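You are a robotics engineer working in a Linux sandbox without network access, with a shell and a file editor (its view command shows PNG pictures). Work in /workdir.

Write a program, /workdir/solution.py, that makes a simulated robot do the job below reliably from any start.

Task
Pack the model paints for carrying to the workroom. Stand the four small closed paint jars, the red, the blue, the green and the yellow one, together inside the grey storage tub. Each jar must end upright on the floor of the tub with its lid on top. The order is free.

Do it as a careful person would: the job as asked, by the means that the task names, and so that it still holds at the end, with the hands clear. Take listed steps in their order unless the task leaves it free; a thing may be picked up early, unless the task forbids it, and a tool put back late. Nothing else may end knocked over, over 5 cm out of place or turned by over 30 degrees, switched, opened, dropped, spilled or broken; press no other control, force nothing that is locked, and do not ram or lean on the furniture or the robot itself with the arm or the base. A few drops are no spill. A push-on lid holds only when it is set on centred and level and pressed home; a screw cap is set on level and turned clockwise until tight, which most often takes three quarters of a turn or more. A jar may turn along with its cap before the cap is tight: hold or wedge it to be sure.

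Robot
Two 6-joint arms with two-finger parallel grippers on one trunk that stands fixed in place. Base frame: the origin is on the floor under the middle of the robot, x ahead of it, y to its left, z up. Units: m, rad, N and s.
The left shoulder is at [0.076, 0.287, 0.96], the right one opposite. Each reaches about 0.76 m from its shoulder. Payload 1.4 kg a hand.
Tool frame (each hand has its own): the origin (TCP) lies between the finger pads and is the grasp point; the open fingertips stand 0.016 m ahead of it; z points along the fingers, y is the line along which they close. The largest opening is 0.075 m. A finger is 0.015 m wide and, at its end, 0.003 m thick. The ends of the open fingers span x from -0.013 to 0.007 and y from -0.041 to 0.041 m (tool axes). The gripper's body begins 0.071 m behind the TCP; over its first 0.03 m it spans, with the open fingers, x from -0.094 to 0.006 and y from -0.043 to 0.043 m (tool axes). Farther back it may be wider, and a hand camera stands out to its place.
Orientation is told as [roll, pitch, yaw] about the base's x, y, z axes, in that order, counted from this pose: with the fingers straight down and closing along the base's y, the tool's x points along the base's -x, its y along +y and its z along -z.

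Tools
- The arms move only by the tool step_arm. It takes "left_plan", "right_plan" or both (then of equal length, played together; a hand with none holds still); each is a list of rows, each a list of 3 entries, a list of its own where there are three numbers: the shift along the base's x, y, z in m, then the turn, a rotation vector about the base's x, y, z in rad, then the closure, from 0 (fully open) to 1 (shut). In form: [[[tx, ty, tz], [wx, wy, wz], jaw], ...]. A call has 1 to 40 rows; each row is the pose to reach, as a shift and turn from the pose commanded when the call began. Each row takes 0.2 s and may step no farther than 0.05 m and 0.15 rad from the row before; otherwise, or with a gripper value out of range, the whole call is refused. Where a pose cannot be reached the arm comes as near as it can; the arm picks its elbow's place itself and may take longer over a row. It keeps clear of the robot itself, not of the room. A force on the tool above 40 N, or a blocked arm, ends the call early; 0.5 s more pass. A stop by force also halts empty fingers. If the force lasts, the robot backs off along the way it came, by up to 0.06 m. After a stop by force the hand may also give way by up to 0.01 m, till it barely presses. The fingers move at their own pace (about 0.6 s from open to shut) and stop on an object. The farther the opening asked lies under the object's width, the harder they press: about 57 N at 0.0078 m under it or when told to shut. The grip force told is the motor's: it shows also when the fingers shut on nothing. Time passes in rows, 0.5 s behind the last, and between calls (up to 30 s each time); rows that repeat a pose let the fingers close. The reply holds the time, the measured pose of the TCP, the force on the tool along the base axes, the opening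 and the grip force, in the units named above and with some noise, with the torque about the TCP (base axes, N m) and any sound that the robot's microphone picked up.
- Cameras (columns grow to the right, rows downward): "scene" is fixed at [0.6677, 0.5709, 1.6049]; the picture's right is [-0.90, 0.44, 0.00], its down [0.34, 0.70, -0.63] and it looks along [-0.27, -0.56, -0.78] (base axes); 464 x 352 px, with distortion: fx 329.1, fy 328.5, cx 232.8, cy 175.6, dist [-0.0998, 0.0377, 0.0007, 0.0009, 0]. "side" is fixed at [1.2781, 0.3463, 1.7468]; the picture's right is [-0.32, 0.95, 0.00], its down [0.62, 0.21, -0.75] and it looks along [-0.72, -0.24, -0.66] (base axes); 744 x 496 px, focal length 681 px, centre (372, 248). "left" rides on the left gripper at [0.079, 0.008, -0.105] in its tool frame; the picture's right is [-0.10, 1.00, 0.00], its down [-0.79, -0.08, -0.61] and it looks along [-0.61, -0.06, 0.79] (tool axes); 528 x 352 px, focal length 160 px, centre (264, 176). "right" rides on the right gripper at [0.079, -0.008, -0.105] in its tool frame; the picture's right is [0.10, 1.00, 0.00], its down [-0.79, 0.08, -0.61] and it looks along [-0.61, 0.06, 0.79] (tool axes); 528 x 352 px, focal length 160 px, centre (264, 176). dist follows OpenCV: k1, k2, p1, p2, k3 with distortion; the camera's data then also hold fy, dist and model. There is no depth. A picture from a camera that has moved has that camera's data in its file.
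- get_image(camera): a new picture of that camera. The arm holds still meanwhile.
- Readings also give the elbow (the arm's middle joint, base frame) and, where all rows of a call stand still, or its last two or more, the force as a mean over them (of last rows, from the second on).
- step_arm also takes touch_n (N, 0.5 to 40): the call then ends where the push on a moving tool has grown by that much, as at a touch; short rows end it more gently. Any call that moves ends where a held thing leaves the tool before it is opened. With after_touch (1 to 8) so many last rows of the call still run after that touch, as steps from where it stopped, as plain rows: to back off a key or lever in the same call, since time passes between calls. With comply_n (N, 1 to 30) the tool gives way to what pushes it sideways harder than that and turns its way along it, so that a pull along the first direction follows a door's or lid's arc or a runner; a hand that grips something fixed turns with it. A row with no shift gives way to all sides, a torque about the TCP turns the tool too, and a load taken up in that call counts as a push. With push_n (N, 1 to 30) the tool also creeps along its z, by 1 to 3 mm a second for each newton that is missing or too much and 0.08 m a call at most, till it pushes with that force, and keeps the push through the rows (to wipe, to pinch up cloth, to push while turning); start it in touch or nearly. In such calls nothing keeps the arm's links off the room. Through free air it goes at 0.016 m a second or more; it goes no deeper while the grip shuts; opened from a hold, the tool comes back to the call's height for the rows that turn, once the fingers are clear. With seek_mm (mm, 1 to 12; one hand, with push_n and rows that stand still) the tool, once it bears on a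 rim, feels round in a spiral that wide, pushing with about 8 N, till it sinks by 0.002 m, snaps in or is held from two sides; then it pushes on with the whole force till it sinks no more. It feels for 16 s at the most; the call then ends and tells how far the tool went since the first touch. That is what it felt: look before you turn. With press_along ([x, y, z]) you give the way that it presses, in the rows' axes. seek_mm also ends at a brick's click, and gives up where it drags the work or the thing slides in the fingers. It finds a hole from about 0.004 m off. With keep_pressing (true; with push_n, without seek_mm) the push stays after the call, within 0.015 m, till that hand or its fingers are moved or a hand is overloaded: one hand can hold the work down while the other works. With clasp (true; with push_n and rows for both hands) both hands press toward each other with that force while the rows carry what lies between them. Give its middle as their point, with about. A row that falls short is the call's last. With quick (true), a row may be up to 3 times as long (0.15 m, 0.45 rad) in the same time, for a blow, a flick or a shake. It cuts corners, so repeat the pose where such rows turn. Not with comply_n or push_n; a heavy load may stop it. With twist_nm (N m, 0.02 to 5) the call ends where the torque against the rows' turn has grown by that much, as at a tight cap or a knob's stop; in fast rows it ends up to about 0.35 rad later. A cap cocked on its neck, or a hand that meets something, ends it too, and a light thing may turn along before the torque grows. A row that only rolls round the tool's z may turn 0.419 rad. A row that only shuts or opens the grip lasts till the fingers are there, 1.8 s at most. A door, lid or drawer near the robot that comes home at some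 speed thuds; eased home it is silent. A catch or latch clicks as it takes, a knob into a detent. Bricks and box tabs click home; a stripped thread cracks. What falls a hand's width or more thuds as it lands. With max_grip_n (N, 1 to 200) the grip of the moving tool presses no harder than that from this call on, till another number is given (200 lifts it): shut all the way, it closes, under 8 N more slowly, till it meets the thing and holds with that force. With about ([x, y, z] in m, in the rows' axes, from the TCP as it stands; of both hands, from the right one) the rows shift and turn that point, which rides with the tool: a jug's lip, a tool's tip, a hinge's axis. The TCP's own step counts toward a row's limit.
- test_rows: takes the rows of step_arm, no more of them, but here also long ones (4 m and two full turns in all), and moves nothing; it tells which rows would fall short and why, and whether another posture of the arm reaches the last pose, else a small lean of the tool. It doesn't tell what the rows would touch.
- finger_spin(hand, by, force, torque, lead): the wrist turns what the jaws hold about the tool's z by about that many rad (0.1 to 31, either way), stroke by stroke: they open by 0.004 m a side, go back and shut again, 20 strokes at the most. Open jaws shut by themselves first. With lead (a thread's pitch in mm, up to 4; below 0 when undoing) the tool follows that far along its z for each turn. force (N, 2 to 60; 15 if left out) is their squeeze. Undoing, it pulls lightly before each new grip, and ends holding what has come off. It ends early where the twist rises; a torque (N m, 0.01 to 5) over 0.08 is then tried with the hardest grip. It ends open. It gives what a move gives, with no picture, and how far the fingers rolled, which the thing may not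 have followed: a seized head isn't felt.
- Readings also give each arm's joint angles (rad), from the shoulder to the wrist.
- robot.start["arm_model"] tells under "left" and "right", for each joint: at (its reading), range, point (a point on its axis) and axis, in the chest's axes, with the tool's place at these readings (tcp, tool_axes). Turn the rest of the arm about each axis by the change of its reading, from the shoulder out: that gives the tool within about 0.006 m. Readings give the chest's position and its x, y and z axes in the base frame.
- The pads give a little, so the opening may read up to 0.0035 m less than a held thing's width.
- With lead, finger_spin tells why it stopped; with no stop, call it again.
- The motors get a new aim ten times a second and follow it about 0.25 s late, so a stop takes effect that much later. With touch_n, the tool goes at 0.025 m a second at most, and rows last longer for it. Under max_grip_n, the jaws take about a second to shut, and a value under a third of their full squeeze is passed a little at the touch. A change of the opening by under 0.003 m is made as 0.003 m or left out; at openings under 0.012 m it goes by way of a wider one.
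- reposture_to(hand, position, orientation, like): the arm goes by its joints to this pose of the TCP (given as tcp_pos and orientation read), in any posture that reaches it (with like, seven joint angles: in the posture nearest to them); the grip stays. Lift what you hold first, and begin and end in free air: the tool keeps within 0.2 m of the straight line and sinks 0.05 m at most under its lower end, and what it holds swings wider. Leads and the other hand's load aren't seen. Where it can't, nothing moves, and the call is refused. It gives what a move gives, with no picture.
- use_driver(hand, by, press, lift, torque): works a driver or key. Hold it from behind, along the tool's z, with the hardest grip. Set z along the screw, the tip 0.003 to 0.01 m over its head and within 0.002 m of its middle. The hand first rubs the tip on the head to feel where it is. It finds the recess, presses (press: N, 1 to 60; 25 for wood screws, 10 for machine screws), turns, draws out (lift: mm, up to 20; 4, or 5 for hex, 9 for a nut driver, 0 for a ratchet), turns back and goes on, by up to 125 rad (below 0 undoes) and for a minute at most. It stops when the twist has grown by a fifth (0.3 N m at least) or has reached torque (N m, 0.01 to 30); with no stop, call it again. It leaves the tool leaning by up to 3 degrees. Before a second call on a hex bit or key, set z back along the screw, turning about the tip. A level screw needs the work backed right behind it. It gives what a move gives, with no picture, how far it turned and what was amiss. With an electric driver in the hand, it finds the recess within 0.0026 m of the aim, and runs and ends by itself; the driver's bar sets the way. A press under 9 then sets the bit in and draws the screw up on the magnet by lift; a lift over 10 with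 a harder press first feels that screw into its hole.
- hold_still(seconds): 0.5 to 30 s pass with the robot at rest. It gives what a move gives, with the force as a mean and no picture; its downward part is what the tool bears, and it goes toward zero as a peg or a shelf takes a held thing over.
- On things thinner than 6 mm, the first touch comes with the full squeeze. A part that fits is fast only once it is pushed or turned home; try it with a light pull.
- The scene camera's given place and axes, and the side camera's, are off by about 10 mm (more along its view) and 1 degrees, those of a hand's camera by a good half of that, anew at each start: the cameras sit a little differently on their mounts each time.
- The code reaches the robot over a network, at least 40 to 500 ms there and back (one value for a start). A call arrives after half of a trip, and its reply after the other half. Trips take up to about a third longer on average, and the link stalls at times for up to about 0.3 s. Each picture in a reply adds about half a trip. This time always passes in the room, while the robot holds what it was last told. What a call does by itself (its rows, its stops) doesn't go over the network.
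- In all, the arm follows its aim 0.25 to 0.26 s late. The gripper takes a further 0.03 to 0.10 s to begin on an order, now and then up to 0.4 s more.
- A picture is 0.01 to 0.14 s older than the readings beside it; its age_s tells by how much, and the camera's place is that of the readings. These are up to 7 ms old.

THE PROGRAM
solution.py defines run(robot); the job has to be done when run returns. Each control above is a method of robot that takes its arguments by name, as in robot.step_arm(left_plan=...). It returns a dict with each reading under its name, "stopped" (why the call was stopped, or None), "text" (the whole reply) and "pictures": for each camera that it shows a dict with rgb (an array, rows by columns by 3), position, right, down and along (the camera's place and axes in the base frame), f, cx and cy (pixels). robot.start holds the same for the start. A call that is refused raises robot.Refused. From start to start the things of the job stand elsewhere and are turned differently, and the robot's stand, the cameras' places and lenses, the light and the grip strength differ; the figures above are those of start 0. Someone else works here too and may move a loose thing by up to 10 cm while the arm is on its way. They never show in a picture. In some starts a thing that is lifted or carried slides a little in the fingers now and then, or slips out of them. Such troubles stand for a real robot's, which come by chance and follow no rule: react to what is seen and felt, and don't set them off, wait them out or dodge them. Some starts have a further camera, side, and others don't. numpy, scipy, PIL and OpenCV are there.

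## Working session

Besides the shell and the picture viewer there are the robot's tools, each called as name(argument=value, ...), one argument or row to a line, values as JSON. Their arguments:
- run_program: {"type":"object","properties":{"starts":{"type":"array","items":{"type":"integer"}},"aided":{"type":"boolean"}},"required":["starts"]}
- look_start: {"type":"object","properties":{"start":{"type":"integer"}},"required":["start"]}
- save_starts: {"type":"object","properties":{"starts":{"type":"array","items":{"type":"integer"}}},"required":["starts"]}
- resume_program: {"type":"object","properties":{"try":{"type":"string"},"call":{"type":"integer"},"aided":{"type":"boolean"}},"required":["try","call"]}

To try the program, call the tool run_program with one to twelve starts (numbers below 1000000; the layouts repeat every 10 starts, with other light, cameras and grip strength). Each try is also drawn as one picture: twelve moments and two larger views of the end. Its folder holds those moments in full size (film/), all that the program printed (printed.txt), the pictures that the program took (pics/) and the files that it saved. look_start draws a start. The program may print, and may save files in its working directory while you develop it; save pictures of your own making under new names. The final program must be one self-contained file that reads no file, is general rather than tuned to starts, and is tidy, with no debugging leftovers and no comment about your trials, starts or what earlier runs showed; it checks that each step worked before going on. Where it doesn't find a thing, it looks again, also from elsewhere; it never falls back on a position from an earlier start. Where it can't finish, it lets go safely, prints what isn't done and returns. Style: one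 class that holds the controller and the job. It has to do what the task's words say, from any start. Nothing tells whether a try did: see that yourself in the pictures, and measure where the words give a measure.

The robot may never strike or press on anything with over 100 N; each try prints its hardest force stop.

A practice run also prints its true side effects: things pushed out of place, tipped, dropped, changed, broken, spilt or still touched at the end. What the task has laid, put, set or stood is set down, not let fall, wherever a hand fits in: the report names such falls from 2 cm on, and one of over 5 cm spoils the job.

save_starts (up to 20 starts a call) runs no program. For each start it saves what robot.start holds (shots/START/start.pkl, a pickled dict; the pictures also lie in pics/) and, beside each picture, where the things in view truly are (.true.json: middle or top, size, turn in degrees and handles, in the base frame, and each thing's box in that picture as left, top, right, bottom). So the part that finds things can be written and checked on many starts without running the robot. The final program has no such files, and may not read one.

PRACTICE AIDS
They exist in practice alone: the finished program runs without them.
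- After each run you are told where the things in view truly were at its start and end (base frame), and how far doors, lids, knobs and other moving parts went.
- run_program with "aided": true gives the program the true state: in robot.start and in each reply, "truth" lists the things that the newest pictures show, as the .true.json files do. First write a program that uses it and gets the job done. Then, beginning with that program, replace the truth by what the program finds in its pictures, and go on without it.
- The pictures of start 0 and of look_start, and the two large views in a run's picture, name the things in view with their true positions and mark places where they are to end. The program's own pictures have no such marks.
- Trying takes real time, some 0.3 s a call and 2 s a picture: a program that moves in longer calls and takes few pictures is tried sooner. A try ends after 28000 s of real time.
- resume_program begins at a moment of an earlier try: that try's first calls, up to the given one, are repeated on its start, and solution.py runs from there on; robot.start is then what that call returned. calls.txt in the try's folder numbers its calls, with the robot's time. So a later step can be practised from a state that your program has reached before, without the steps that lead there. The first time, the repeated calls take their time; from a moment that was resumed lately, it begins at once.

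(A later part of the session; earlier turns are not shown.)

```bash
cd /workdir && cat src/50_move.py src/60_job.py
```

```text
    # ------------------------------------------------------------------ moving

    def pads(self, arm):
        """The true place of the middle of the finger pads, and the tool's true axes."""
        tcp, axes = self.true_pose(arm)
        return tcp + axes @ PAD, axes

    def holding(self, arm):
        return arm.gap == 0 and self.state[arm.name + "_finger_gap"] > JAR_RADIUS

    def blocked(self):
        return bool(self.state["stopped"]) or "leant on" in self.state["text"]

    def send(self, arm, rows):
        """Plays rows of shift and turn, with the fingers going to `arm.gap`. False if they ended early.

        Keeps `arm.sag`, the way from where the tool is to where it is commanded to be.
        """
        closure = float(np.clip(1 - arm.gap / FULL_GAP, 0, 1))
        plan = [[row[:3], row[3:], closure] for row in np.asarray(rows, float).tolist()]
        aim = self.read_pose(arm)[0] + arm.sag + plan[-1][0]
        self.state = self.robot.step_arm(**{arm.name + "_plan": plan}, max_grip_n=GRIP_FORCE)
        if self.state["stopped"]:
            arm.sag = np.zeros(3)
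        elif "out of reach" not in self.state["text"]:
            arm.sag = np.clip(aim - self.read_pose(arm)[0], -0.05, 0.05)
            return True
        return False

    def set_gap(self, arm, gap):
        arm.gap = gap
        return self.send(arm, np.zeros((2, 6)))

    def follow(self, arm, points, axes, step):
        """Takes the TCP from where it is through true poses, in rows of at most `step`."""
        tcp, tool = self.read_pose(arm)
        points, axes = self.as_read(arm, points, axes)
        points, turns = np.vstack([tcp, points]), Rotation.from_matrix(np.vstack([tool[None], axes]))
        effort = np.maximum(np.linalg.norm(np.diff(points, axis=0), axis=1) / step,
                            (turns[1:] * turns[:-1].inv()).magnitude() / 0.12)
        effort = np.r_[0, np.cumsum(effort + 1e-6)]
        marks = np.linspace(0, effort[-1], int(np.ceil(effort[-1])) + 1)
        points = np.column_stack([np.interp(marks, effort, column) for column in points.T])
        turns = Slerp(effort, turns)(marks)
        for first in range(0, len(marks) - 1, 24):
            part = slice(first + 1, first + 25)
            if not self.send(arm, np.c_[points[part] - points[first], (turns[part] * turns[first].inv()).as_rotvec()]):
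                return False
        return True

    def move(self, arm, point, angles, step=0.03, within=0.008):
        """Takes the pads straight to a point and (yaw, pitch, roll). False if something was in the way.

        The soft joints come to rest short of their aim, so what is left is commanded again.
        """
        shares = np.linspace(0, 1, 41)[1:, None]
        margin, pushed, miss = JOINT_MARGIN, 0.0, np.inf
        for _ in range(6):
            start, tool = self.pads(arm)
            points = start + shares * (point - start)
            axes = self.attitude(*(angles + (1 - shares) * (self.angles_of(tool) - angles)).T)
            axes = self.eased(arm, points - axes @ PAD + np.clip(arm.sag, -0.02, 0.02), axes, margin)[0]
            played = self.follow(arm, points - axes @ PAD, axes, step)
            left = point - self.pads(arm)[0]
            miss = np.linalg.norm(left)
            if self.blocked() or (left[2] < -0.004 and self.state[arm.name + "_contact_force"][2] > BLOCKING_FORCE):
                miss = np.inf
            if played or miss == np.inf:
                pushed += miss
            else:
                margin += 0.05
            if miss < within or pushed > 0.05:
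                break
        if miss < within + 0.005:
            return True
        self.ease_off(arm)
        return False

    def ease_off(self, arm):
        """Takes back a command that lies far beyond where the tool is held up."""
        excess = arm.sag - np.clip(arm.sag, [-0.01, -0.01, 0.0], 0.015)
        if excess.any():
            self.send(arm, np.outer([0.5, 1], np.r_[-excess, 0, 0, 0]))

    def rise(self, arm, angles=None, height=CARRY_HEIGHT):
        """Goes straight up until the hand and its load are clear of the tub."""
        point, tool = self.pads(arm)
        if point[2] > self.desk + height - 0.008:
            return True
        return self.move(arm, np.r_[point[:2], self.desk + height], self.angles_of(tool) if angles is None else angles,
                         step=0.018)

    def park(self, arm, lookout=LOOKOUTS[0]):
        """Takes an empty hand out of the way, to where its camera overlooks the desk."""
        x, y, z, yaw, pitch = lookout
        point, angles = np.array([x, y * arm.side, z]), np.array([yaw * arm.side, pitch, 0.0])
        if np.linalg.norm(self.pads(arm)[0] - point) < 0.04:
            return
        if self.desk is not None and self.pads(arm)[0][2] < self.desk + CARRY_HEIGHT + 0.04:
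            self.rise(arm)
            self.move(arm, np.r_[point[:2], self.desk + CARRY_HEIGHT + 0.02], angles, within=0.03)
        arm.gap = FULL_GAP
        self.move(arm, point, angles, within=0.025)

    # ------------------------------------------------------------------ the job

    def calibrate(self):
        """Parks both hands and finds where their cameras sit."""
        first = [self.make_view(arm.name, self.state["pictures"][arm.name]) for arm in self.arms]
        for arm, view in zip(self.arms, first):
            self.park(arm)
            self.calibrate_mount(arm, [view, self.look(arm.name)])

    def survey(self):
        """Takes a picture with every camera, and finds the tub anew unless they show it in its place."""
        views = [self.look(camera) for camera in self.cameras]
        if self.tub is None or np.mean([self.anchor(view) for view in views]) < 0.6:
            self.find_tub(views)
        return views

    def look_around(self):
        """Looks for the tub and the jars with all cameras, from further places while any is missing."""
        missing = list(COLOURS)
        for lookout in LOOKOUTS:
            for arm in self.arms:
                self.park(arm, lookout)
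            views = self.survey()
            if self.tub is not None:
                missing = [colour for colour in missing if not self.locate(colour, views)]
            if not missing:
                break
        for jar in list(self.jars.values()):
            if jar.colour in missing and self.packed(jar):
                jar.checked = False
            elif jar.colour in missing:
                del self.jars[jar.colour]
            elif self.outside_tub(jar.centre) > 0:
                self.homes.setdefault(jar.colour, jar.centre[:2])

    def look_from(self, arm):
        """A picture by a hand's camera, anchored on the tub, which is looked for if it isn't in its place."""
        view = self.look(arm.name)
        if self.anchor(view):
            return view
        return self.survey()[self.cameras.index(arm.name)]

    def glance(self, arm, colour):
        """Looks for a jar with one hand's camera, and looks around if that doesn't show it."""
        if not self.locate(colour, [self.look_from(arm)]):
            if colour in self.jars and not self.packed(self.jars[colour]):
                self.misses[colour].append(self.jars[colour].centre)
            self.look_around()

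    def packed(self, jar):
        return self.outside_tub(jar.centre) < 0 and jar.axis[2] > 0

    def go_over(self, arm, place, angles):
        """Takes an empty hand over a place, with the other hand out of its way."""
        for other in self.arms:
            if other is not arm:
                self.park(other)
        return self.rise(arm) and self.move(arm, np.r_[place[:2], self.desk + CARRY_HEIGHT], angles)

    def approach(self, plan):
        """Brings the open hand over a jar and looks at it. False if the jar is not as the plan has it."""
        yaw, pitch, _ = plan.angles
        back = max(0.1 * (pitch - 0.3), 0) * np.array([np.cos(yaw), np.sin(yaw), 0])  # keeps the jar in view
        plan.arm.gap = plan.width + PICK_PLAY
        self.go_over(plan.arm, plan.jar.centre - back, plan.angles)
        self.glance(plan.arm, plan.jar.colour)
        jar = self.jars.get(plan.jar.colour)
        return bool(jar) and np.linalg.norm(jar.centre - plan.jar.centre) < 0.015 and jar.axis @ plan.jar.axis > 0.97

    def track(self, arm, colour):
        """Looks at a jar from close by and corrects its place and the hand's height. False if it has gone."""
        jar, view = self.jars[colour], self.look(arm.name)
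        sway = 0.0 if jar.axis[2] else 0.08
        fit = self.fit_jar(self.cut_patch(view, colour, jar.centre), jar.centre, jar.axis, 0.008, sway)
        if fit.shown > 0.85 and fit.match > 0.75:
            rise = np.clip(jar.centre[2] - fit.centre[2], -0.004, 0.004)
            self.adopt_error(view, view.error + np.r_[0, 0, 0, rise * UP])
        on_ground = np.array([0.008, 0.008, 0.0003])
        fit = self.fit_jar(self.cut_patch(view, colour, jar.centre), jar.centre, jar.axis, on_ground, sway)
        if fit.shown > 0.3 and fit.match > 0.55:
            self.note_jar(colour, fit.centre, fit.axis, True)
        return (fit.shown < 0.3 or fit.match > 0.2) and np.linalg.norm(fit.centre - jar.centre) < 0.012

    def pick(self, plan):
        """Comes down on a jar in stages, looking at it from each, and grips it."""
        arm, colour = plan.arm, plan.jar.colour
        picks = self.pick_options(arm, self.jars[colour], plan.width)
        if not len(picks.cost):
            return False
        angles = picks.angles[np.argmin(picks.cost + (picks.angles - plan.angles) ** 2 @ [10, 60, 0])]

        def aim():
            return self.grip_point(self.jars[colour], plan.width, angles[2:])[0]

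        arm.gap = plan.width + PICK_PLAY
        if np.abs(angles - plan.angles).max() > 0.15 or np.linalg.norm((aim() - self.pads(arm)[0])[:2]) > 0.02:
            self.go_over(arm, aim(), angles)
        for height, within in ((0.06, 0.005), (0.037, 0.002), (0.0, 0.002)):
            if not (self.move(arm, aim() + height * UP, angles, 0.012, within) and self.track(arm, colour)):
                self.setbacks.append((aim(), angles))
                return False
        miss = np.linalg.norm((aim() - self.pads(arm)[0]) * [1, 1, 0.5 if plan.jar.axis[2] else 1])
        if miss > 0.003 and not self.move(arm, aim(), angles, 0.012, 0.003):
            return False
        self.set_gap(arm, 0.0)
        if not -0.006 < self.state[arm.name + "_finger_gap"] - plan.width < 0.008:
            self.setbacks.append((aim(), angles))
            self.set_gap(arm, plan.width + PICK_PLAY)
            return False
        jar, (point, tool) = self.jars[colour], self.pads(arm)
        self.load = SimpleNamespace(arm=arm, jar=jar, width=plan.width, point=point, angles=angles,
                                    offset=(jar.centre - point) @ tool * [1, 0, 1],
                                    axis=self.as_held(jar.axis @ tool, plan.width))
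        return True

    def check_load(self, view):
        """Sees how the jar sits in the fingers. False if it has left them."""
        load = self.load
        if not self.holding(load.arm):
            return False
        point, tool = self.pads(load.arm)
        centre = point + tool @ load.offset
        fit = self.fit_jar(self.cut_patch(view, load.jar.colour, centre), centre, tool @ load.axis, 0.012, 0.04)
        if fit.shown > 0.7 and fit.match > 0.65:
            load.offset = (fit.centre - point) @ tool * [1, 0, 1]
            load.axis = self.as_held(fit.axis @ tool, load.width)
        return True

    def hang(self, angles):
        """How far the held jar reaches below the pads when the hand is at these angles."""
        tool = self.attitude(*angles)
        return self.rest_height(tool @ self.load.axis) - (tool @ self.load.offset)[2]

    def carry_to(self, place, angles):
        """Takes the held jar over a place, high enough to pass the tub's rim."""
        arm, height = self.load.arm, CARRY_HEIGHT + max(self.hang(angles) - GRIP_HEIGHT, 0)
        return self.rise(arm, height=height) and self.move(arm, np.r_[place[:2], self.desk + height], angles, 0.025)

    def choose_spot(self, plan):
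        """Fits the plan's spot to how the jar now sits in the hand. Tells how much it changed."""
        load = self.load
        spots = self.tub_spots() if plan.into_tub else self.desk_spots()
        pitches = np.degrees(plan.spot_angles[1]) + np.arange(-15, 16, 3)
        others = self.others([load.jar])
        ways = self.place_options(load.arm, spots, pitches, load.width, plan.upright, others, plan.reserved)
        change = np.linalg.norm(ways.grips - plan.spot, axis=1)
        change += 0.1 * np.abs(ways.angles - plan.spot_angles).sum(axis=1)
        cost = self.resting_costs(load.arm, ways, load.axis[None], plan.upright)[:, 0] + 5 * change
        if not np.isfinite(cost).any():
            return np.inf
        plan.spot, plan.spot_angles = ways.grips[cost.argmin()], ways.angles[cost.argmin()]
        return change[cost.argmin()]

    def deliver(self, plan):
        """Lifts the held jar, takes it over its spot, looks, and sets it down."""
        arm = plan.arm
        if not self.rise(arm, self.load.angles) or not self.check_load(self.look(arm.name)):
            return False
        for attempt in range(5):
            if not self.carry_to(plan.spot, plan.spot_angles):
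                return False
            if not self.check_load(self.look_from(arm)):
                return False
            change = self.choose_spot(plan)
            if change == np.inf:
                return False
            if change > 0.07 and attempt < 2:
                continue
            over_spot = change < 0.012 or self.carry_to(plan.spot, plan.spot_angles)
            if over_spot and self.set_down(plan.spot, plan.spot_angles):
                return True
            if not self.holding(arm):
                return False
            self.setbacks.append((plan.spot, plan.spot_angles))
        return False

    def set_down(self, place, angles):
        """Lowers the held jar until the ground stops it, and lets go there. False if anything else stops it."""
        arm = self.load.arm
        spot = np.r_[place[:2], self.ground(place) + self.hang(angles)]
        if not (self.move(arm, spot + 0.05 * UP, angles, 0.018, 0.004)
                and self.move(arm, spot + 0.008 * UP, angles, 0.012, 0.05)
                and self.touch_down(arm, spot[2] - 0.03)
                and self.pads(arm)[0][2] < spot[2] + 0.018):
            return False
        self.let_go(angles)
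        return True

    def touch_down(self, arm, lowest):
        """Sinks in small steps until the held jar rests on something."""
        heights = [self.pads(arm)[0][2]]
        while len(heights) < 4 or heights[-4] - heights[-1] > 0.003:
            played = self.send(arm, np.outer([0.5, 1], [0, 0, -0.004, 0, 0, 0]))
            heights.append(self.pads(arm)[0][2])
            if not played or self.blocked() or heights[-1] < lowest:
                return False
        return self.holding(arm)

    def let_go(self, angles):
        """Takes the pressure off a jar that has been set down, opens the fingers and rises."""
        load, arm = self.load, self.load.arm
        point, tool = self.pads(arm)
        self.send(arm, [[0, 0, 0.007, 0, 0, 0]])
        self.set_gap(arm, load.width + RELEASE_PLAY)
        self.note_jar(load.jar.colour, point + tool @ load.offset, tool @ load.axis, False)
        self.load = None
        self.rise(arm, angles)

    def free_hand(self):
        """Puts a held jar back where it was taken from, or notes where it has slipped out, and opens the hand."""
        load, arm = self.load, self.load.arm
        if self.holding(arm):
            self.setbacks.append((load.point, load.angles))
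            self.carry_to(load.point, load.angles)
        if self.holding(arm) and self.set_down(load.point, load.angles):
            return
        if self.holding(arm):
            self.touch_down(arm, self.desk)
            self.let_go(load.angles)
            return
        self.note_jar(load.jar.colour, self.pads(arm)[0], load.jar.axis, False)
        self.load = None
        self.rise(arm)
        self.set_gap(arm, FULL_GAP)

    def inspect(self, colour):
        """Looks from above at a jar in the tub, or into the tub for one that is missing."""
        place = self.jars[colour].centre[:2] if colour in self.jars else self.tub[:2]
        arm = max(self.arms, key=lambda arm: arm.side * place[1])
        bearing, reach = self.bearing(arm, place), min(np.linalg.norm(place - arm.base) + 0.02, 0.55)
        arm.gap = FULL_GAP
        self.go_over(arm, arm.base + reach * np.array([np.cos(bearing), np.sin(bearing)]), np.array([bearing, 0, 0]))
        self.glance(arm, colour)

    def transfer(self, plan):
        """Carries out a plan as far as it goes, and looks where the jar has ended up."""
        colour = plan.jar.colour
        if not self.pick(plan):
            self.rise(plan.arm)
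        elif not self.deliver(plan):
            self.free_hand()
            self.look_around()
            return
        elif not plan.into_tub:
            self.detours_made[colour] += 1
        self.glance(plan.arm, colour)

    def undone(self):
        """The colours of the jars that have not been seen upright in the tub from close by."""
        done = [jar.colour for jar in self.jars.values() if self.packed(jar) and jar.checked]
        return [colour for colour in COLOURS if colour not in done]

    def pack(self):
        """Moves jars until a fresh look at everything leaves nothing that can be done."""
        self.calibrate()
        self.look_around()
        if self.tub is None:
            print("The tub was not found.")
            return
        fresh, inspected = True, set()
        for _ in range(MOST_ROUNDS):
            waiting = [jar for jar in self.jars.values() if not self.packed(jar)]
            unsure = sorted(set(self.undone()) - inspected - {jar.colour for jar in waiting})
            plan = self.next_plan(waiting) if waiting and not unsure else None
            if unsure:
                inspected.add(unsure[0])
                self.inspect(unsure[0])
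            elif plan:
                fresh = False
                if self.approach(plan):
                    inspected.clear()
                    self.transfer(plan)
            elif fresh:
                return
            else:
                self.look_around()
                fresh = True

    def clear_away(self):
        if self.load:
            self.free_hand()
        for arm in self.arms:
            self.park(arm)

    def run(self):
        for stage in (self.pack, self.clear_away):
            try:
                stage()
            except self.robot.Refused as refusal:
                print("The robot refused a move:", refusal)
        if self.undone():
            print("Not done: these jars were not seen upright in the tub:", ", ".join(self.undone()))
        else:
            print("Done: all four jars stand upright in the tub.")


def run(robot):
    PaintPacker(robot).run()
```

```bash
cd /workdir && cat tints.py && python3 tints.py 015_start109 63:blue 68:blue; ls view | head -30; ls -d */ ; ls runs 2>/dev/null | tail -12
```

```text
from dev import *
# picture and paint tint: RUN k:colour ...
D=pickle.load(open(f'runs/{sys.argv[1]}/log2.pkl','rb'));ims=[];c=PaintPacker(SimpleNamespace(start=D['start']))
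for a,m in zip(c.arms,D['mount']): a.mount=m
top,bot=[],[]
for s in sys.argv[2:]:
    k,col=s.split(':');l=D['log'][int(k)];c.state=l['state'];v=c.make_view(l['cam'],l['pic']);t=c.tint(v,col)
    cut=lambda im:cv2.resize(np.ascontiguousarray(im[70:250,174:354]),(320,320))
    im=cut(v.rgb[:,:,::-1]);cv2.putText(im,s,(4,16),0,.6,(0,255,255),2);top.append(im)
    bot.append(cut(np.dstack([t*127+128,t*127+128,(t*127+128)*(1-v.hidden)+128*v.hidden]).astype(np.uint8)))
cv2.imwrite('view/z.png',np.vstack([np.hstack(top),np.hstack(bot)]))
ends.png
hands.png
scene_a.png
scene_b.png
tub0.png
tub0.txt
tub1.png
tub1.txt
tub10.png
tub10.txt
tub14.png
tub14.txt
tub2.png
tub2.txt
tub3.png
tub3.txt
tub4.png
tub4.txt
tub5.png
tub5.txt
tub6.png
tub6.txt
tub7.png
tub7.txt
tub8.png
tub8.txt
tub9.png
tub9.txt
z.png
z1.png
__pycache__/
pics/
runs/
shots/
src/
src_v1/
src_v2/
src_v3/
src_v4/
start0/
view/
014_start2211
014_start5544
014_start60606
014_start9988
015_start102
015_start104
015_start106
015_start108
015_start109
015_start113
015_start114
015_start118
```

View /workdir/view/z.png

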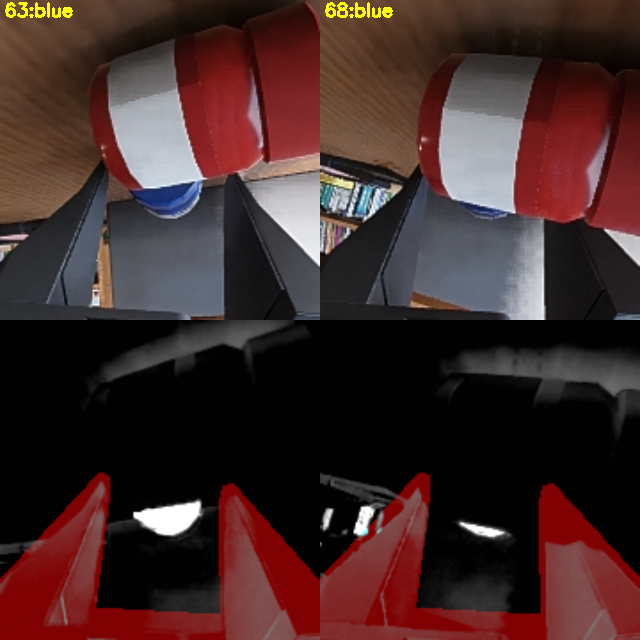

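```bash
cd /workdir && cat tr.sh; cat trace.py; W=170 ./tr.sh runs/015_start109 0 2000 'send|follow' | tail -130
```

```text
#!/bin/bash
# tr.sh run t0 t1 [grep -v pattern]
awk -v a=$2 -v b=$3 '$1>=a && $1<=b' runs/$1/out.txt | grep -v " z 0\.\|${4:-XXXX}" | tr -s ' ' | cut -c1-${W:-150}


# ---- development tracing (not part of the final file)
def run(robot):
    import pickle,time,functools,traceback
    np.set_printoptions(precision=3,suppress=True,linewidth=200)
    out=[];log=[];depth=[0]
    def fmt(x):
        if isinstance(x,SimpleNamespace):
            if hasattr(x,'match'): return '%s ax%s m%.2f s%.2f l%.2f'%(x.centre,x.axis.round(2),x.match,x.shown,x.label)
            if hasattr(x,'spot'): return '<%s %s %s %s->%s %s c%.1f>'%(x.jar.colour,x.arm.name,x.jar.centre,np.degrees(x.angles).round(),x.spot,np.degrees(x.spot_angles).round(),x.cost)
            return getattr(x,'name',None) or getattr(x,'colour','?')
        if isinstance(x,(list,tuple)): return '['+' '.join(map(fmt,x))+']'
        if isinstance(x,(float,np.floating)): return '%.3f'%x
        if isinstance(x,dict): return 'all'
        if isinstance(x,np.ndarray) and x.size>6: return '..'
        return str(x)
    c=PaintPacker(robot);stack=[]
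    def say(s): out.append('%6.1f %s%s'%(c.state['clock'],' '*len(stack),s))
    c.say=say
    def wrap(n,pre,extra=None):
        if not hasattr(c,n): return
        f=getattr(c,n)
        def g(*a,**k):
            if n=='fit_jar' and stack[-1:] not in(['track'],['check_load']): return f(*a,**k)
            if pre: say(n+' '+' '.join(map(fmt,a)))
            stack.append(n);n0=calls[0]
            try: r=f(*a,**k)
            finally: stack.pop()
            say(('/'+n if pre else n+' '+(' '.join(map(fmt,a)) if n!='fit_jar' else ''))+' => '+fmt(r)+(' '+extra(a,calls[0]-n0) if extra else ''))
            if (r is False or r is np.False_) and n!='anchor' and not(n in('move','deliver') and 'left the tool' in c.state['text']): ev.append('%s@%d'%(n,c.state['clock']))
            return r
        setattr(c,n,g)
    calls=[0];ev=[]
    er=lambda e:'%s %s'%(np.degrees(e[:3]).round(1),(e[3:]*1000).round())
    for n in('look_around','approach','pick','deliver','set_down','free_hand','inspect'): wrap(n,True)
    for n in('fit_jar','calibrate_mount','set_gap','next_plan','choose_spot'): wrap(n,False)
    wrap('find_tub',False,lambda a,k:'%s %s'%(c.tub,c.desk))
    wrap('track',False,lambda a,k:er(a[0].error))
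    wrap('anchor',False,lambda a,k:er(a[0].error))
    wrap('locate',False,lambda a,k:'%s %s'%(c.jars[a[0]].centre,[c.jars[a[0]].axis.round(2).tolist(),bool(c.jars[a[0]].checked)]) if a[0] in c.jars else '')
    wrap('check_load',False,lambda a,k:'%s %s'%((c.load.offset*1000).round(),c.load.axis))
    wrap('move',False,lambda a,k:'n%d miss %s F%s gap %s'%(k,((c.pads(a[0])[0]-a[1])*1000).round(1),c.state[a[0].name+'_contact_force'],c.state[a[0].name+'_finger_gap']))
    send=c.send
    def send2(arm,rows,*a,**k):
        r=send(arm,rows,*a,**k);calls[0]+=1;s=c.state
        ex=[l[:150] for l in s['text'].split('\n') if not l.startswith(('left_','right_','chest','clock','left joints','right joints'))]
        if s['stopped'] or ex: say('!! %s %s'%(s['stopped'],ex));ev.append('!!%s@%d'%('slip' if 'left the tool' in s['text'] else 'short' if 'out of reach' in s['text'] else str(s['stopped'] or ex)[-50:],s['clock']))
        if stack[-1:]==['set_down']: say('z %.4f F%s'%(c.pads(arm)[0][2],s[arm.name+'_contact_force']))
        return r
    c.send=send2
    def look(camera):
        for l in log[:-4]: l['view']={'error':l['view']['error']}
        o=robot.get_image(camera=camera);v=c.make_view(camera,o['pictures'][camera])
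        log.append(dict(tag='/'.join(stack),cam=camera,pic=o['pictures'][camera],truth=o.get('truth'),state={k:x for k,x in c.state.items() if k not in('pictures','truth')},view=v.__dict__,tub=c.tub,desk=c.desk,jars={k:(j.centre,j.axis) for k,j in c.jars.items()}))
        say('pic %d %s'%(len(log)-1,camera)+(' '+' '.join('%s/%d'%(t['centre'],t['tilt']) for t in o['truth'] if t['name']=='paint pot') if o.get('truth') else ''))
        return v
    c.look=look
    try: (EXPERIMENT(c) if 'EXPERIMENT' in globals() else c.run())
    except Exception: out.append(traceback.format_exc());print(out[-1][-400:])
    for l in log: l['error']=l.pop('view')['error']
    pickle.dump(dict(log=log,mount=[a.mount for a in c.arms],start={k:x for k,x in robot.start.items()},tub=c.tub,desk=c.desk),open('log2.pkl','wb'))
    open('out.txt','w').write('\n'.join(out));import resource;print('t=%d %dMB'%(c.state['clock'],resource.getrusage(0).ru_maxrss//1000),' '.join(ev)[:300])awk: fatal: cannot open file `runs/runs/015_start109/out.txt' for reading: No such file or directory
```

```bash
cd /workdir && grep -n "pic 5[5-9] \|pic 6[0-9] \|pic 7[0-5] " runs/015_start109/out.txt | cut -c1-60; W=170 ./tr.sh 015_start109 0 2000 'anchor\|set_gap' | grep -n "next_plan\|!!\|/pick\|/deliver\|/set_down\|free_hand" | cut -c1-190
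```

```text
381: 343.7   pic 55 left
386: 345.9   pic 56 left
395: 353.3  pic 57 left
399: 357.3  pic 58 left
417: 373.9 pic 59 left
425: 385.9  pic 60 right
432: 390.2   pic 61 right
437: 393.8   pic 62 right
442: 396.3   pic 63 right
448: 400.0 pic 64 right
454: 406.3  pic 65 right
461: 411.2   pic 66 right
466: 416.9   pic 67 right
471: 419.6   pic 68 right
477: 423.0 pic 69 right
485: 433.7  pic 70 left
492: 438.2   pic 71 left
497: 439.6   pic 72 left
502: 441.3   pic 73 left
511: 447.7  pic 74 left
515: 452.0  pic 75 left
18: 5.2 next_plan [red blue green yellow] => <red right [ 0.509 -0.371 0.778] [-74. -10. 0.]->[ 0.5 -0.137 0.788] [ 95. -10. 0.] c1.0>
40: 48.1 /pick => True
42: 50.2 !! stopped in row 8 (right hand): the held thing left the tool; the commanded pose is now the measured one ['heard: thud', 'stopped in row 8 (right hand): the held 
44: 50.2 /deliver => False
45: 50.2 free_hand 
47: 55.5 /free_hand => None
60: 59.9 next_plan [red blue green yellow] => <red right [ 0.576 -0.39 0.771] [65. 10. -5.]->[ 0.509 -0.371 0.775] [-84. 0. 0.] c13.2>
83: 96.2 /pick => True
98: 119.7 /set_down => True
99: 119.7 /deliver => True
102: 119.7 next_plan [red blue green yellow] => <green left [0.578 0.242 0.778] [-1. 20. 0.]->[ 0.496 -0.05 0.788] [-69. 20. 6.] c1.8>
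126: 140.4 /pick => True
142: 164.8 /set_down => True
143: 164.8 /deliver => True
146: 164.8 next_plan [red blue yellow] => <yellow left [0.422 0.179 0.778] [56. -5. 0.]->[0.489 0.072 0.788] [-88. -5. 6.] c2.2>
168: 184.0 /pick => True
183: 212.1 /set_down => True
184: 212.1 /deliver => True
187: 212.1 next_plan [red blue] => <blue right [ 0.541 -0.26 0.778] [-35. 0. 5.]->[ 0.484 -0.138 0.788] [81. -5. 0.] c2.3>
211: 232.1 /pick => True
213: 235.4 !! stopped in row 8 (right hand): the held thing left the tool; the commanded pose is now the measured one ['stopped in row 8 (right hand): the held thing left the
215: 235.4 /deliver => False
216: 235.4 free_hand 
218: 238.5 /free_hand => None
231: 241.9 next_plan [red blue] => <blue right [ 0.542 -0.299 0.771] [80. 40. 5.]->[ 0.531 -0.101 0.788] [128. -40. 0.] c12.6>
255: 271.2 /pick => True
269: 288.7 /set_down => False
271: 290.9 /deliver => False
272: 290.9 free_hand 
279: 311.0 /set_down => True
280: 311.0 /free_hand => None
293: 315.4 next_plan [red blue green] => <green left [ 0.509 -0.048 0.775] [-58. 25. 0.]->[0.467 0.197 0.775] [ 46. -10. 0.] c14.7>
316: 349.9 /pick => True
331: 373.9 /set_down => True
332: 373.9 /deliver => True
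335: 373.9 next_plan [red blue green] => <blue right [ 0.538 -0.301 0.771] [70. 45. 10.]->[ 0.5 -0.137 0.788] [ 95. -30. -6.] c10.2>
360: 396.3 /pick => False
364: 400.0 next_plan [red blue green] => <blue right [ 0.543 -0.302 0.771] [ 90. 45. -10.]->[ 0.5 -0.137 0.788] [ 95. -30. -6.] c13.4>
387: 419.6 /pick => False
391: 423.0 next_plan [red blue green] => <green left [0.474 0.194 0.771] [-44. 45. 5.]->[0.558 0.023 0.788] [-134. -35. 6.] c7.8>
417: 444.6 /pick => True
433: 466.6 /set_down => True
434: 466.6 /deliver => True
437: 466.6 next_plan [red blue] => <blue right [ 0.541 -0.302 0.771] [-110. -40. -5.]->[ 0.549 -0.117 0.788] [-55. 45. 0.] c15.3>
462: 495.1 /pick => True
477: 518.9 /set_down => True
478: 518.9 /deliver => True
481: 518.9 next_plan [red] => <red right [ 0.515 -0.369 0.771] [ 6. 40. -5.]->[0.46 0.001 0.788] [-68. -40. 0.] c8.0>
504: 539.7 /pick => True
506: 543.7 !! stopped in row 9 (right hand): the held thing left the tool; the commanded pose is now the measured one ['heard: thud', 'stopped in row 9 (right hand): the held
508: 543.7 /deliver => False
509: 543.7 free_hand 
511: 545.9 /free_hand => None
524: 548.9 next_plan [red] => <red right [ 0.476 -0.366 0.771] [ 11. 45. -10.]->[0.46 0.001 0.788] [-68. -35. 0.] c8.0>
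547: 576.0 /pick => True
562: 598.3 /set_down => True
563: 598.3 /deliver => True
```

```bash
cd /workdir && W=200 ./tr.sh 015_start109 268 316 ; cat pics.py
```

```text
 269.0 move right [ 0.547 -0.3 0.774] [1.484 0.611 0. ] 0.012 0.003 => True n1 miss [0.1 0.7 0.4] F[-0.1, 0.2, 0.4] gap 0.0608
 271.2 set_gap right 0.000 => True
 271.2 /pick => True
 271.2 deliver <blue right [ 0.542 -0.299 0.771] [80. 40. 5.]->[ 0.531 -0.101 0.788] [128. -40. 0.] c12.6>
 274.6 move right [ 0.547 -0.299 0.929] [1.484 0.611 0. ] => True n2 miss [-0.5 1.6 -1.3] F[8.1, -1.2, 1.2] gap 0.0343
 274.6 pic 47 right
 274.6 fit_jar => [ 0.546 -0.299 0.927] ax[-0.07 -1. 0.02] m0.86 s0.99 l-0.02
 274.6 check_load right => True [ 2. 0. -0.] [ 0.801 -0. -0.598]
 278.8 move right [ 0.531 -0.101 0.929] [ 2.232 -0.698 0. ] 0.025 => True n2 miss [-1. -1.4 -5.5] F[-4.3, -5.4, -1.1] gap 0.0339
 278.8 pic 48 right
 278.8 anchor right => True [ 1.6 -2.4 -1.8] [ 1. 4. -0.]
 278.8 fit_jar => [ 0.531 -0.098 0.927] ax[ 0.13 -0.23 0.97] m0.88 s0.98 l0.06
 278.8 check_load right => True [ 3. 0. -2.] [ 0.795 0. -0.606]
 278.8 choose_spot <blue right [ 0.542 -0.299 0.771] [80. 40. 5.]->[ 0.531 -0.101 0.788] [128. -43. 0.] c12.6> => 0.005
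 278.8 set_down [ 0.531 -0.101 0.788] [ 2.232 -0.75 0. ]
 282.2 move right [ 0.531 -0.101 0.829] [ 2.232 -0.75 0. ] 0.018 0.004 => True n2 miss [-0.1 -0.5 -1.8] F[4.4, 4.2, -0.3] gap 0.0339
 283.6 move right [ 0.531 -0.101 0.787] [ 2.232 -0.75 0. ] 0.012 0.050 => True n1 miss [14. 9.8 26.3] F[3.6, 3.4, 4.6] gap 0.0339
 288.7 /set_down => False
 290.9 move right [ 0.545 -0.091 0.929] [ 2.241 -0.811 -0.072] => False n1 miss [-16.5 -11.1 -52.1] F[0.4, 1.7, -2.9] gap 0.0339
 290.9 /deliver => False
 290.9 free_hand 
 292.1 move right [ 0.529 -0.102 0.929] [ 2.242 -0.773 0.041] => True n1 miss [ 1.7 0.5 -1.5] F[0.3, 0.3, -2.8] gap 0.0339
 296.4 move right [ 0.547 -0.299 0.929] [1.484 0.611 0. ] 0.025 => True n2 miss [-2.9 1. -3.8] F[4.2, -1.4, -0.3] gap 0.0339
 296.4 set_down [ 0.547 -0.299 0.773] [1.484 0.611 0. ]
 299.0 move right [ 0.547 -0.299 0.821] [1.484 0.611 0. ] 0.018 0.004 => True n2 miss [ 0.4 -0.8 -3.7] F[2.1, -1.4, -0.2] gap 0.0339
 300.4 move right [ 0.547 -0.299 0.779] [1.484 0.611 0. ] 0.012 0.050 => True n1 miss [-0. 0.3 5.5] F[-1.3, -0.5, 0.6] gap 0.0339
 307.4 set_gap right 0.054 => True
 311.0 move right [ 0.549 -0.298 0.929] [1.484 0.611 0. ] => True n2 miss [-1.5 0.7 -0.4] F[12.5, -2.8, 2.1] gap 0.0538
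 311.0 /set_down => True
 311.0 /free_hand => None
 311.0 look_around 
 314.2 move right [ 0.35 -0.34 0.949] [-0. 0.35 0. ] => True n1 miss [3. 0.3 5.7] F[4.7, -1.3, 1.5] gap 0.0538
 315.4 move right [ 0.35 -0.34 1.04] [-0. 0.35 0. ] => True n1 miss [-3.4 0.2 -0.9] F[-1.9, 0.0, -1.6] gap 0.0749
 315.4 pic 49 scene
 315.4 pic 50 right
 315.4 pic 51 left
 315.4 pic 52 side
 315.4 anchor scene => True [ 0.9 -0.4 0.4] [-16. -15. 4.]
 315.4 anchor right => True [-0.2 -2.5 -2.6] [-1. 1. 0.]
 315.4 anchor left => True [ 0.4 -1.7 2.6] [ 1. 1. -2.]
 315.4 anchor side => True [-0.3 0.4 -0.3] [ 9. 4. -2.]
 315.4 locate red [scene right left side] => True [ 0.515 -0.369 0.771] [[-0.99, -0.1, 0.0], True]
 315.4 locate blue [scene right left side] => True [ 0.538 -0.301 0.771] [[-0.16, -0.99, 0.0], False]
 315.4 locate green [scene right left side] => True [ 0.509 -0.048 0.775] [[0.81, 0.58, 0.0], False]
 315.4 locate yellow [scene right left side] => True [0.498 0.072 0.782] [[0.0, 0.0, 1.0], True]
 315.4 /look_around => None
 315.4 next_plan [red blue green] => <green left [ 0.509 -0.048 0.775] [-58. 25. 0.]->[0.467 0.197 0.775] [ 46. -10. 0.] c14.7>
 315.4 approach <green left [ 0.509 -0.048 0.775] [-58. 25. 0.]->[0.467 0.197 0.775] [ 46. -10. 0.] c14.7>
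from dev import *
D=pickle.load(open(f'runs/{sys.argv[1]}/log2.pkl','rb'));ims=[]
for k in map(int,sys.argv[2:]):
    l=D['log'][k];im=cv2.resize(np.ascontiguousarray(l['pic']['rgb'][:,:,::-1]),(528,352));cv2.putText(im,'%d %s %s'%(k,l['tag'],l['cam']),(4,16),0,.6,(0,255,255),2);ims.append(im)
cv2.imwrite('view/z.png',grid(ims,min(3,len(ims))))
```

```bash
cd /workdir && W=200 ./tr.sh 015_start109 140 166;  W=200 ./tr.sh 015_start109 238 242; grep -n "locate green" runs/015_start109/out.txt | cut -c1-150
```

```text
 140.4 set_gap left 0.000 => True
 140.4 /pick => True
 140.4 deliver <green left [0.578 0.242 0.778] [-1. 20. 0.]->[ 0.496 -0.05 0.788] [-69. 20. 6.] c1.8>
 143.7 move left [0.578 0.244 0.929] [-0.021 0.349 0. ] => True n2 miss [-0.9 0. -2.9] F[4.4, -0.7, -0.1] gap 0.0335
 143.7 pic 25 left
 143.7 fit_jar => [0.575 0.243 0.91 ] ax[0.02 0.01 1. ] m0.72 s0.97 l0.80
 143.7 check_load left => True [ 7. -0. 14.] [-0.371 0. -0.929]
 144.7 move left [0.577 0.244 0.939] [-0.019 0.358 0.001] => True n1 miss [ 0.3 -0.5 -1.6] F[-3.8, -0.3, -5.0] gap 0.0335
 149.2 move left [ 0.496 -0.05 0.939] [-1.201 0.349 0.105] 0.025 => True n2 miss [ 1.9 -1.2 4.1] F[-1.2, 0.8, 0.2] gap 0.0335
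 149.2 pic 26 left
 149.2 anchor left => True [ 0.5 -0.8 1.7] [-1. 3. -4.]
 149.2 fit_jar => [ 0.494 -0.049 0.923] ax[-0.19 0.01 0.98] m0.88 s0.98 l0.26
 149.2 check_load left => True [ 8. -0. 14.] [-0.386 -0. -0.923]
 149.2 choose_spot <green left [0.578 0.242 0.778] [-1. 20. 0.]->[ 0.496 -0.05 0.788] [-69. 20. 6.] c1.8> => 0.000
 149.2 set_down [ 0.496 -0.05 0.788] [-1.201 0.349 0.105]
 152.3 move left [ 0.496 -0.05 0.848] [-1.201 0.349 0.105] 0.018 0.004 => True n1 miss [-0.5 -1.2 0.4] F[-9.4, 8.6, -2.1] gap 0.0335
 153.7 move left [ 0.496 -0.05 0.806] [-1.201 0.349 0.105] 0.012 0.050 => True n1 miss [-0.5 -0.6 3.6] F[-5.4, 5.3, 0.7] gap 0.0335
 161.6 set_gap left 0.054 => True
 164.8 move left [ 0.497 -0.052 0.929] [-1.201 0.349 0.105] => True n2 miss [ 0. 1.1 -2.3] F[-6.2, 5.8, -4.2] gap 0.0538
 164.8 /set_down => True
 164.8 /deliver => True
 164.8 pic 27 left
 164.8 anchor left => True [ 0.2 -1.4 1.2] [-3. 2. -5.]
 164.8 locate green [left] => True [ 0.498 -0.051 0.782] [[0.0, 0.0, 1.0], True]
 164.8 next_plan [red blue yellow] => <yellow left [0.422 0.179 0.778] [56. -5. 0.]->[0.489 0.072 0.788] [-88. -5. 6.] c2.2>
 164.8 approach <yellow left [0.422 0.179 0.778] [56. -5. 0.]->[0.489 0.072 0.788] [-88. -5. 6.] c2.2>
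 238.5 set_gap right 0.075 => True
 238.5 /free_hand => None
 238.5 look_around 
 240.5 move right [ 0.35 -0.34 0.949] [-0. 0.35 0. ] => True n1 miss [ 0.2 -0.8 -3.2] F[5.8, -0.4, 3.2] gap 0.0749
 241.9 move right [ 0.35 -0.34 1.04] [-0. 0.35 0. ] => True n1 miss [-2.4 -1.4 -0.1] F[-4.1, 1.5, -3.8] gap 0.0749
 241.9 pic 39 scene
 241.9 pic 40 right
 241.9 pic 41 left
 241.9 pic 42 side
 241.9 anchor scene => True [ 0.7 -0.3 0.5] [-17. -13. -0.]
 241.9 anchor right => True [ 0. -2.4 -2.7] [-1. 0. -2.]
 241.9 anchor left => True [ 0.4 -1.8 2.6] [ 1. 0. -2.]
 241.9 anchor side => True [-0.3 0.4 -0.3] [ 8. 4. -2.]
 241.9 locate red [scene right left side] => True [ 0.514 -0.368 0.771] [[-0.99, -0.11, 0.0], True]
 241.9 locate blue [scene right left side] => True [ 0.542 -0.299 0.771] [[-0.08, -1.0, 0.0], False]
 241.9 locate green [scene right left side] => True [ 0.499 -0.056 0.782] [[0.0, 0.0, 1.0], True]
 241.9 locate yellow [scene right left side] => True [0.498 0.072 0.782] [[0.0, 0.0, 1.0], True]
 241.9 /look_around => None
 241.9 next_plan [red blue] => <blue right [ 0.542 -0.299 0.771] [80. 40. 5.]->[ 0.531 -0.101 0.788] [128. -40. 0.] c12.6>
 241.9 approach <blue right [ 0.542 -0.299 0.771] [80. 40. 5.]->[ 0.531 -0.101 0.788] [128. -40. 0.] c12.6>
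19:   5.2  locate green [scene right left side] => True [0.576 0.243 0.778] [[0.0, 0.0, 1.0], False]
68:  59.9  locate green [scene right left side] => True [0.578 0.242 0.778] [[0.0, 0.0, 1.0], False]
131: 129.9  locate green [left] => True [0.576 0.244 0.778] [[0.0, 0.0, 1.0], True]
179: 164.8 locate green [left] => True [ 0.498 -0.051  0.782] [[0.0, 0.0, 1.0], True]
283: 241.9  locate green [scene right left side] => True [ 0.499 -0.056  0.782] [[0.0, 0.0, 1.0], True]
364: 315.4  locate green [scene right left side] => True [ 0.509 -0.048  0.775] [[0.81, 0.58, 0.0], False]
372: 338.2  locate green [left] => True [ 0.507 -0.042  0.775] [[0.75, 0.66, 0.0], True]
419: 373.9 locate green [left] => True [0.474 0.194 0.771] [[-0.72, 0.69, 0.0], True]
487: 433.7  locate green [left] => True [0.474 0.195 0.771] [[-0.69, 0.72, -0.0], True]
535: 466.6 locate green [left] => True [ 0.536 -0.01   0.782] [[0.0, 0.0, 1.0], True]
638: 548.9  locate green [scene right left side] => True [ 0.536 -0.011  0.782] [[0.0, 0.0, 1.0], True]
706: 603.7  locate green [scene right left side] => True [ 0.537 -0.01   0.782] [[0.0, 0.0, 1.0], True]
```

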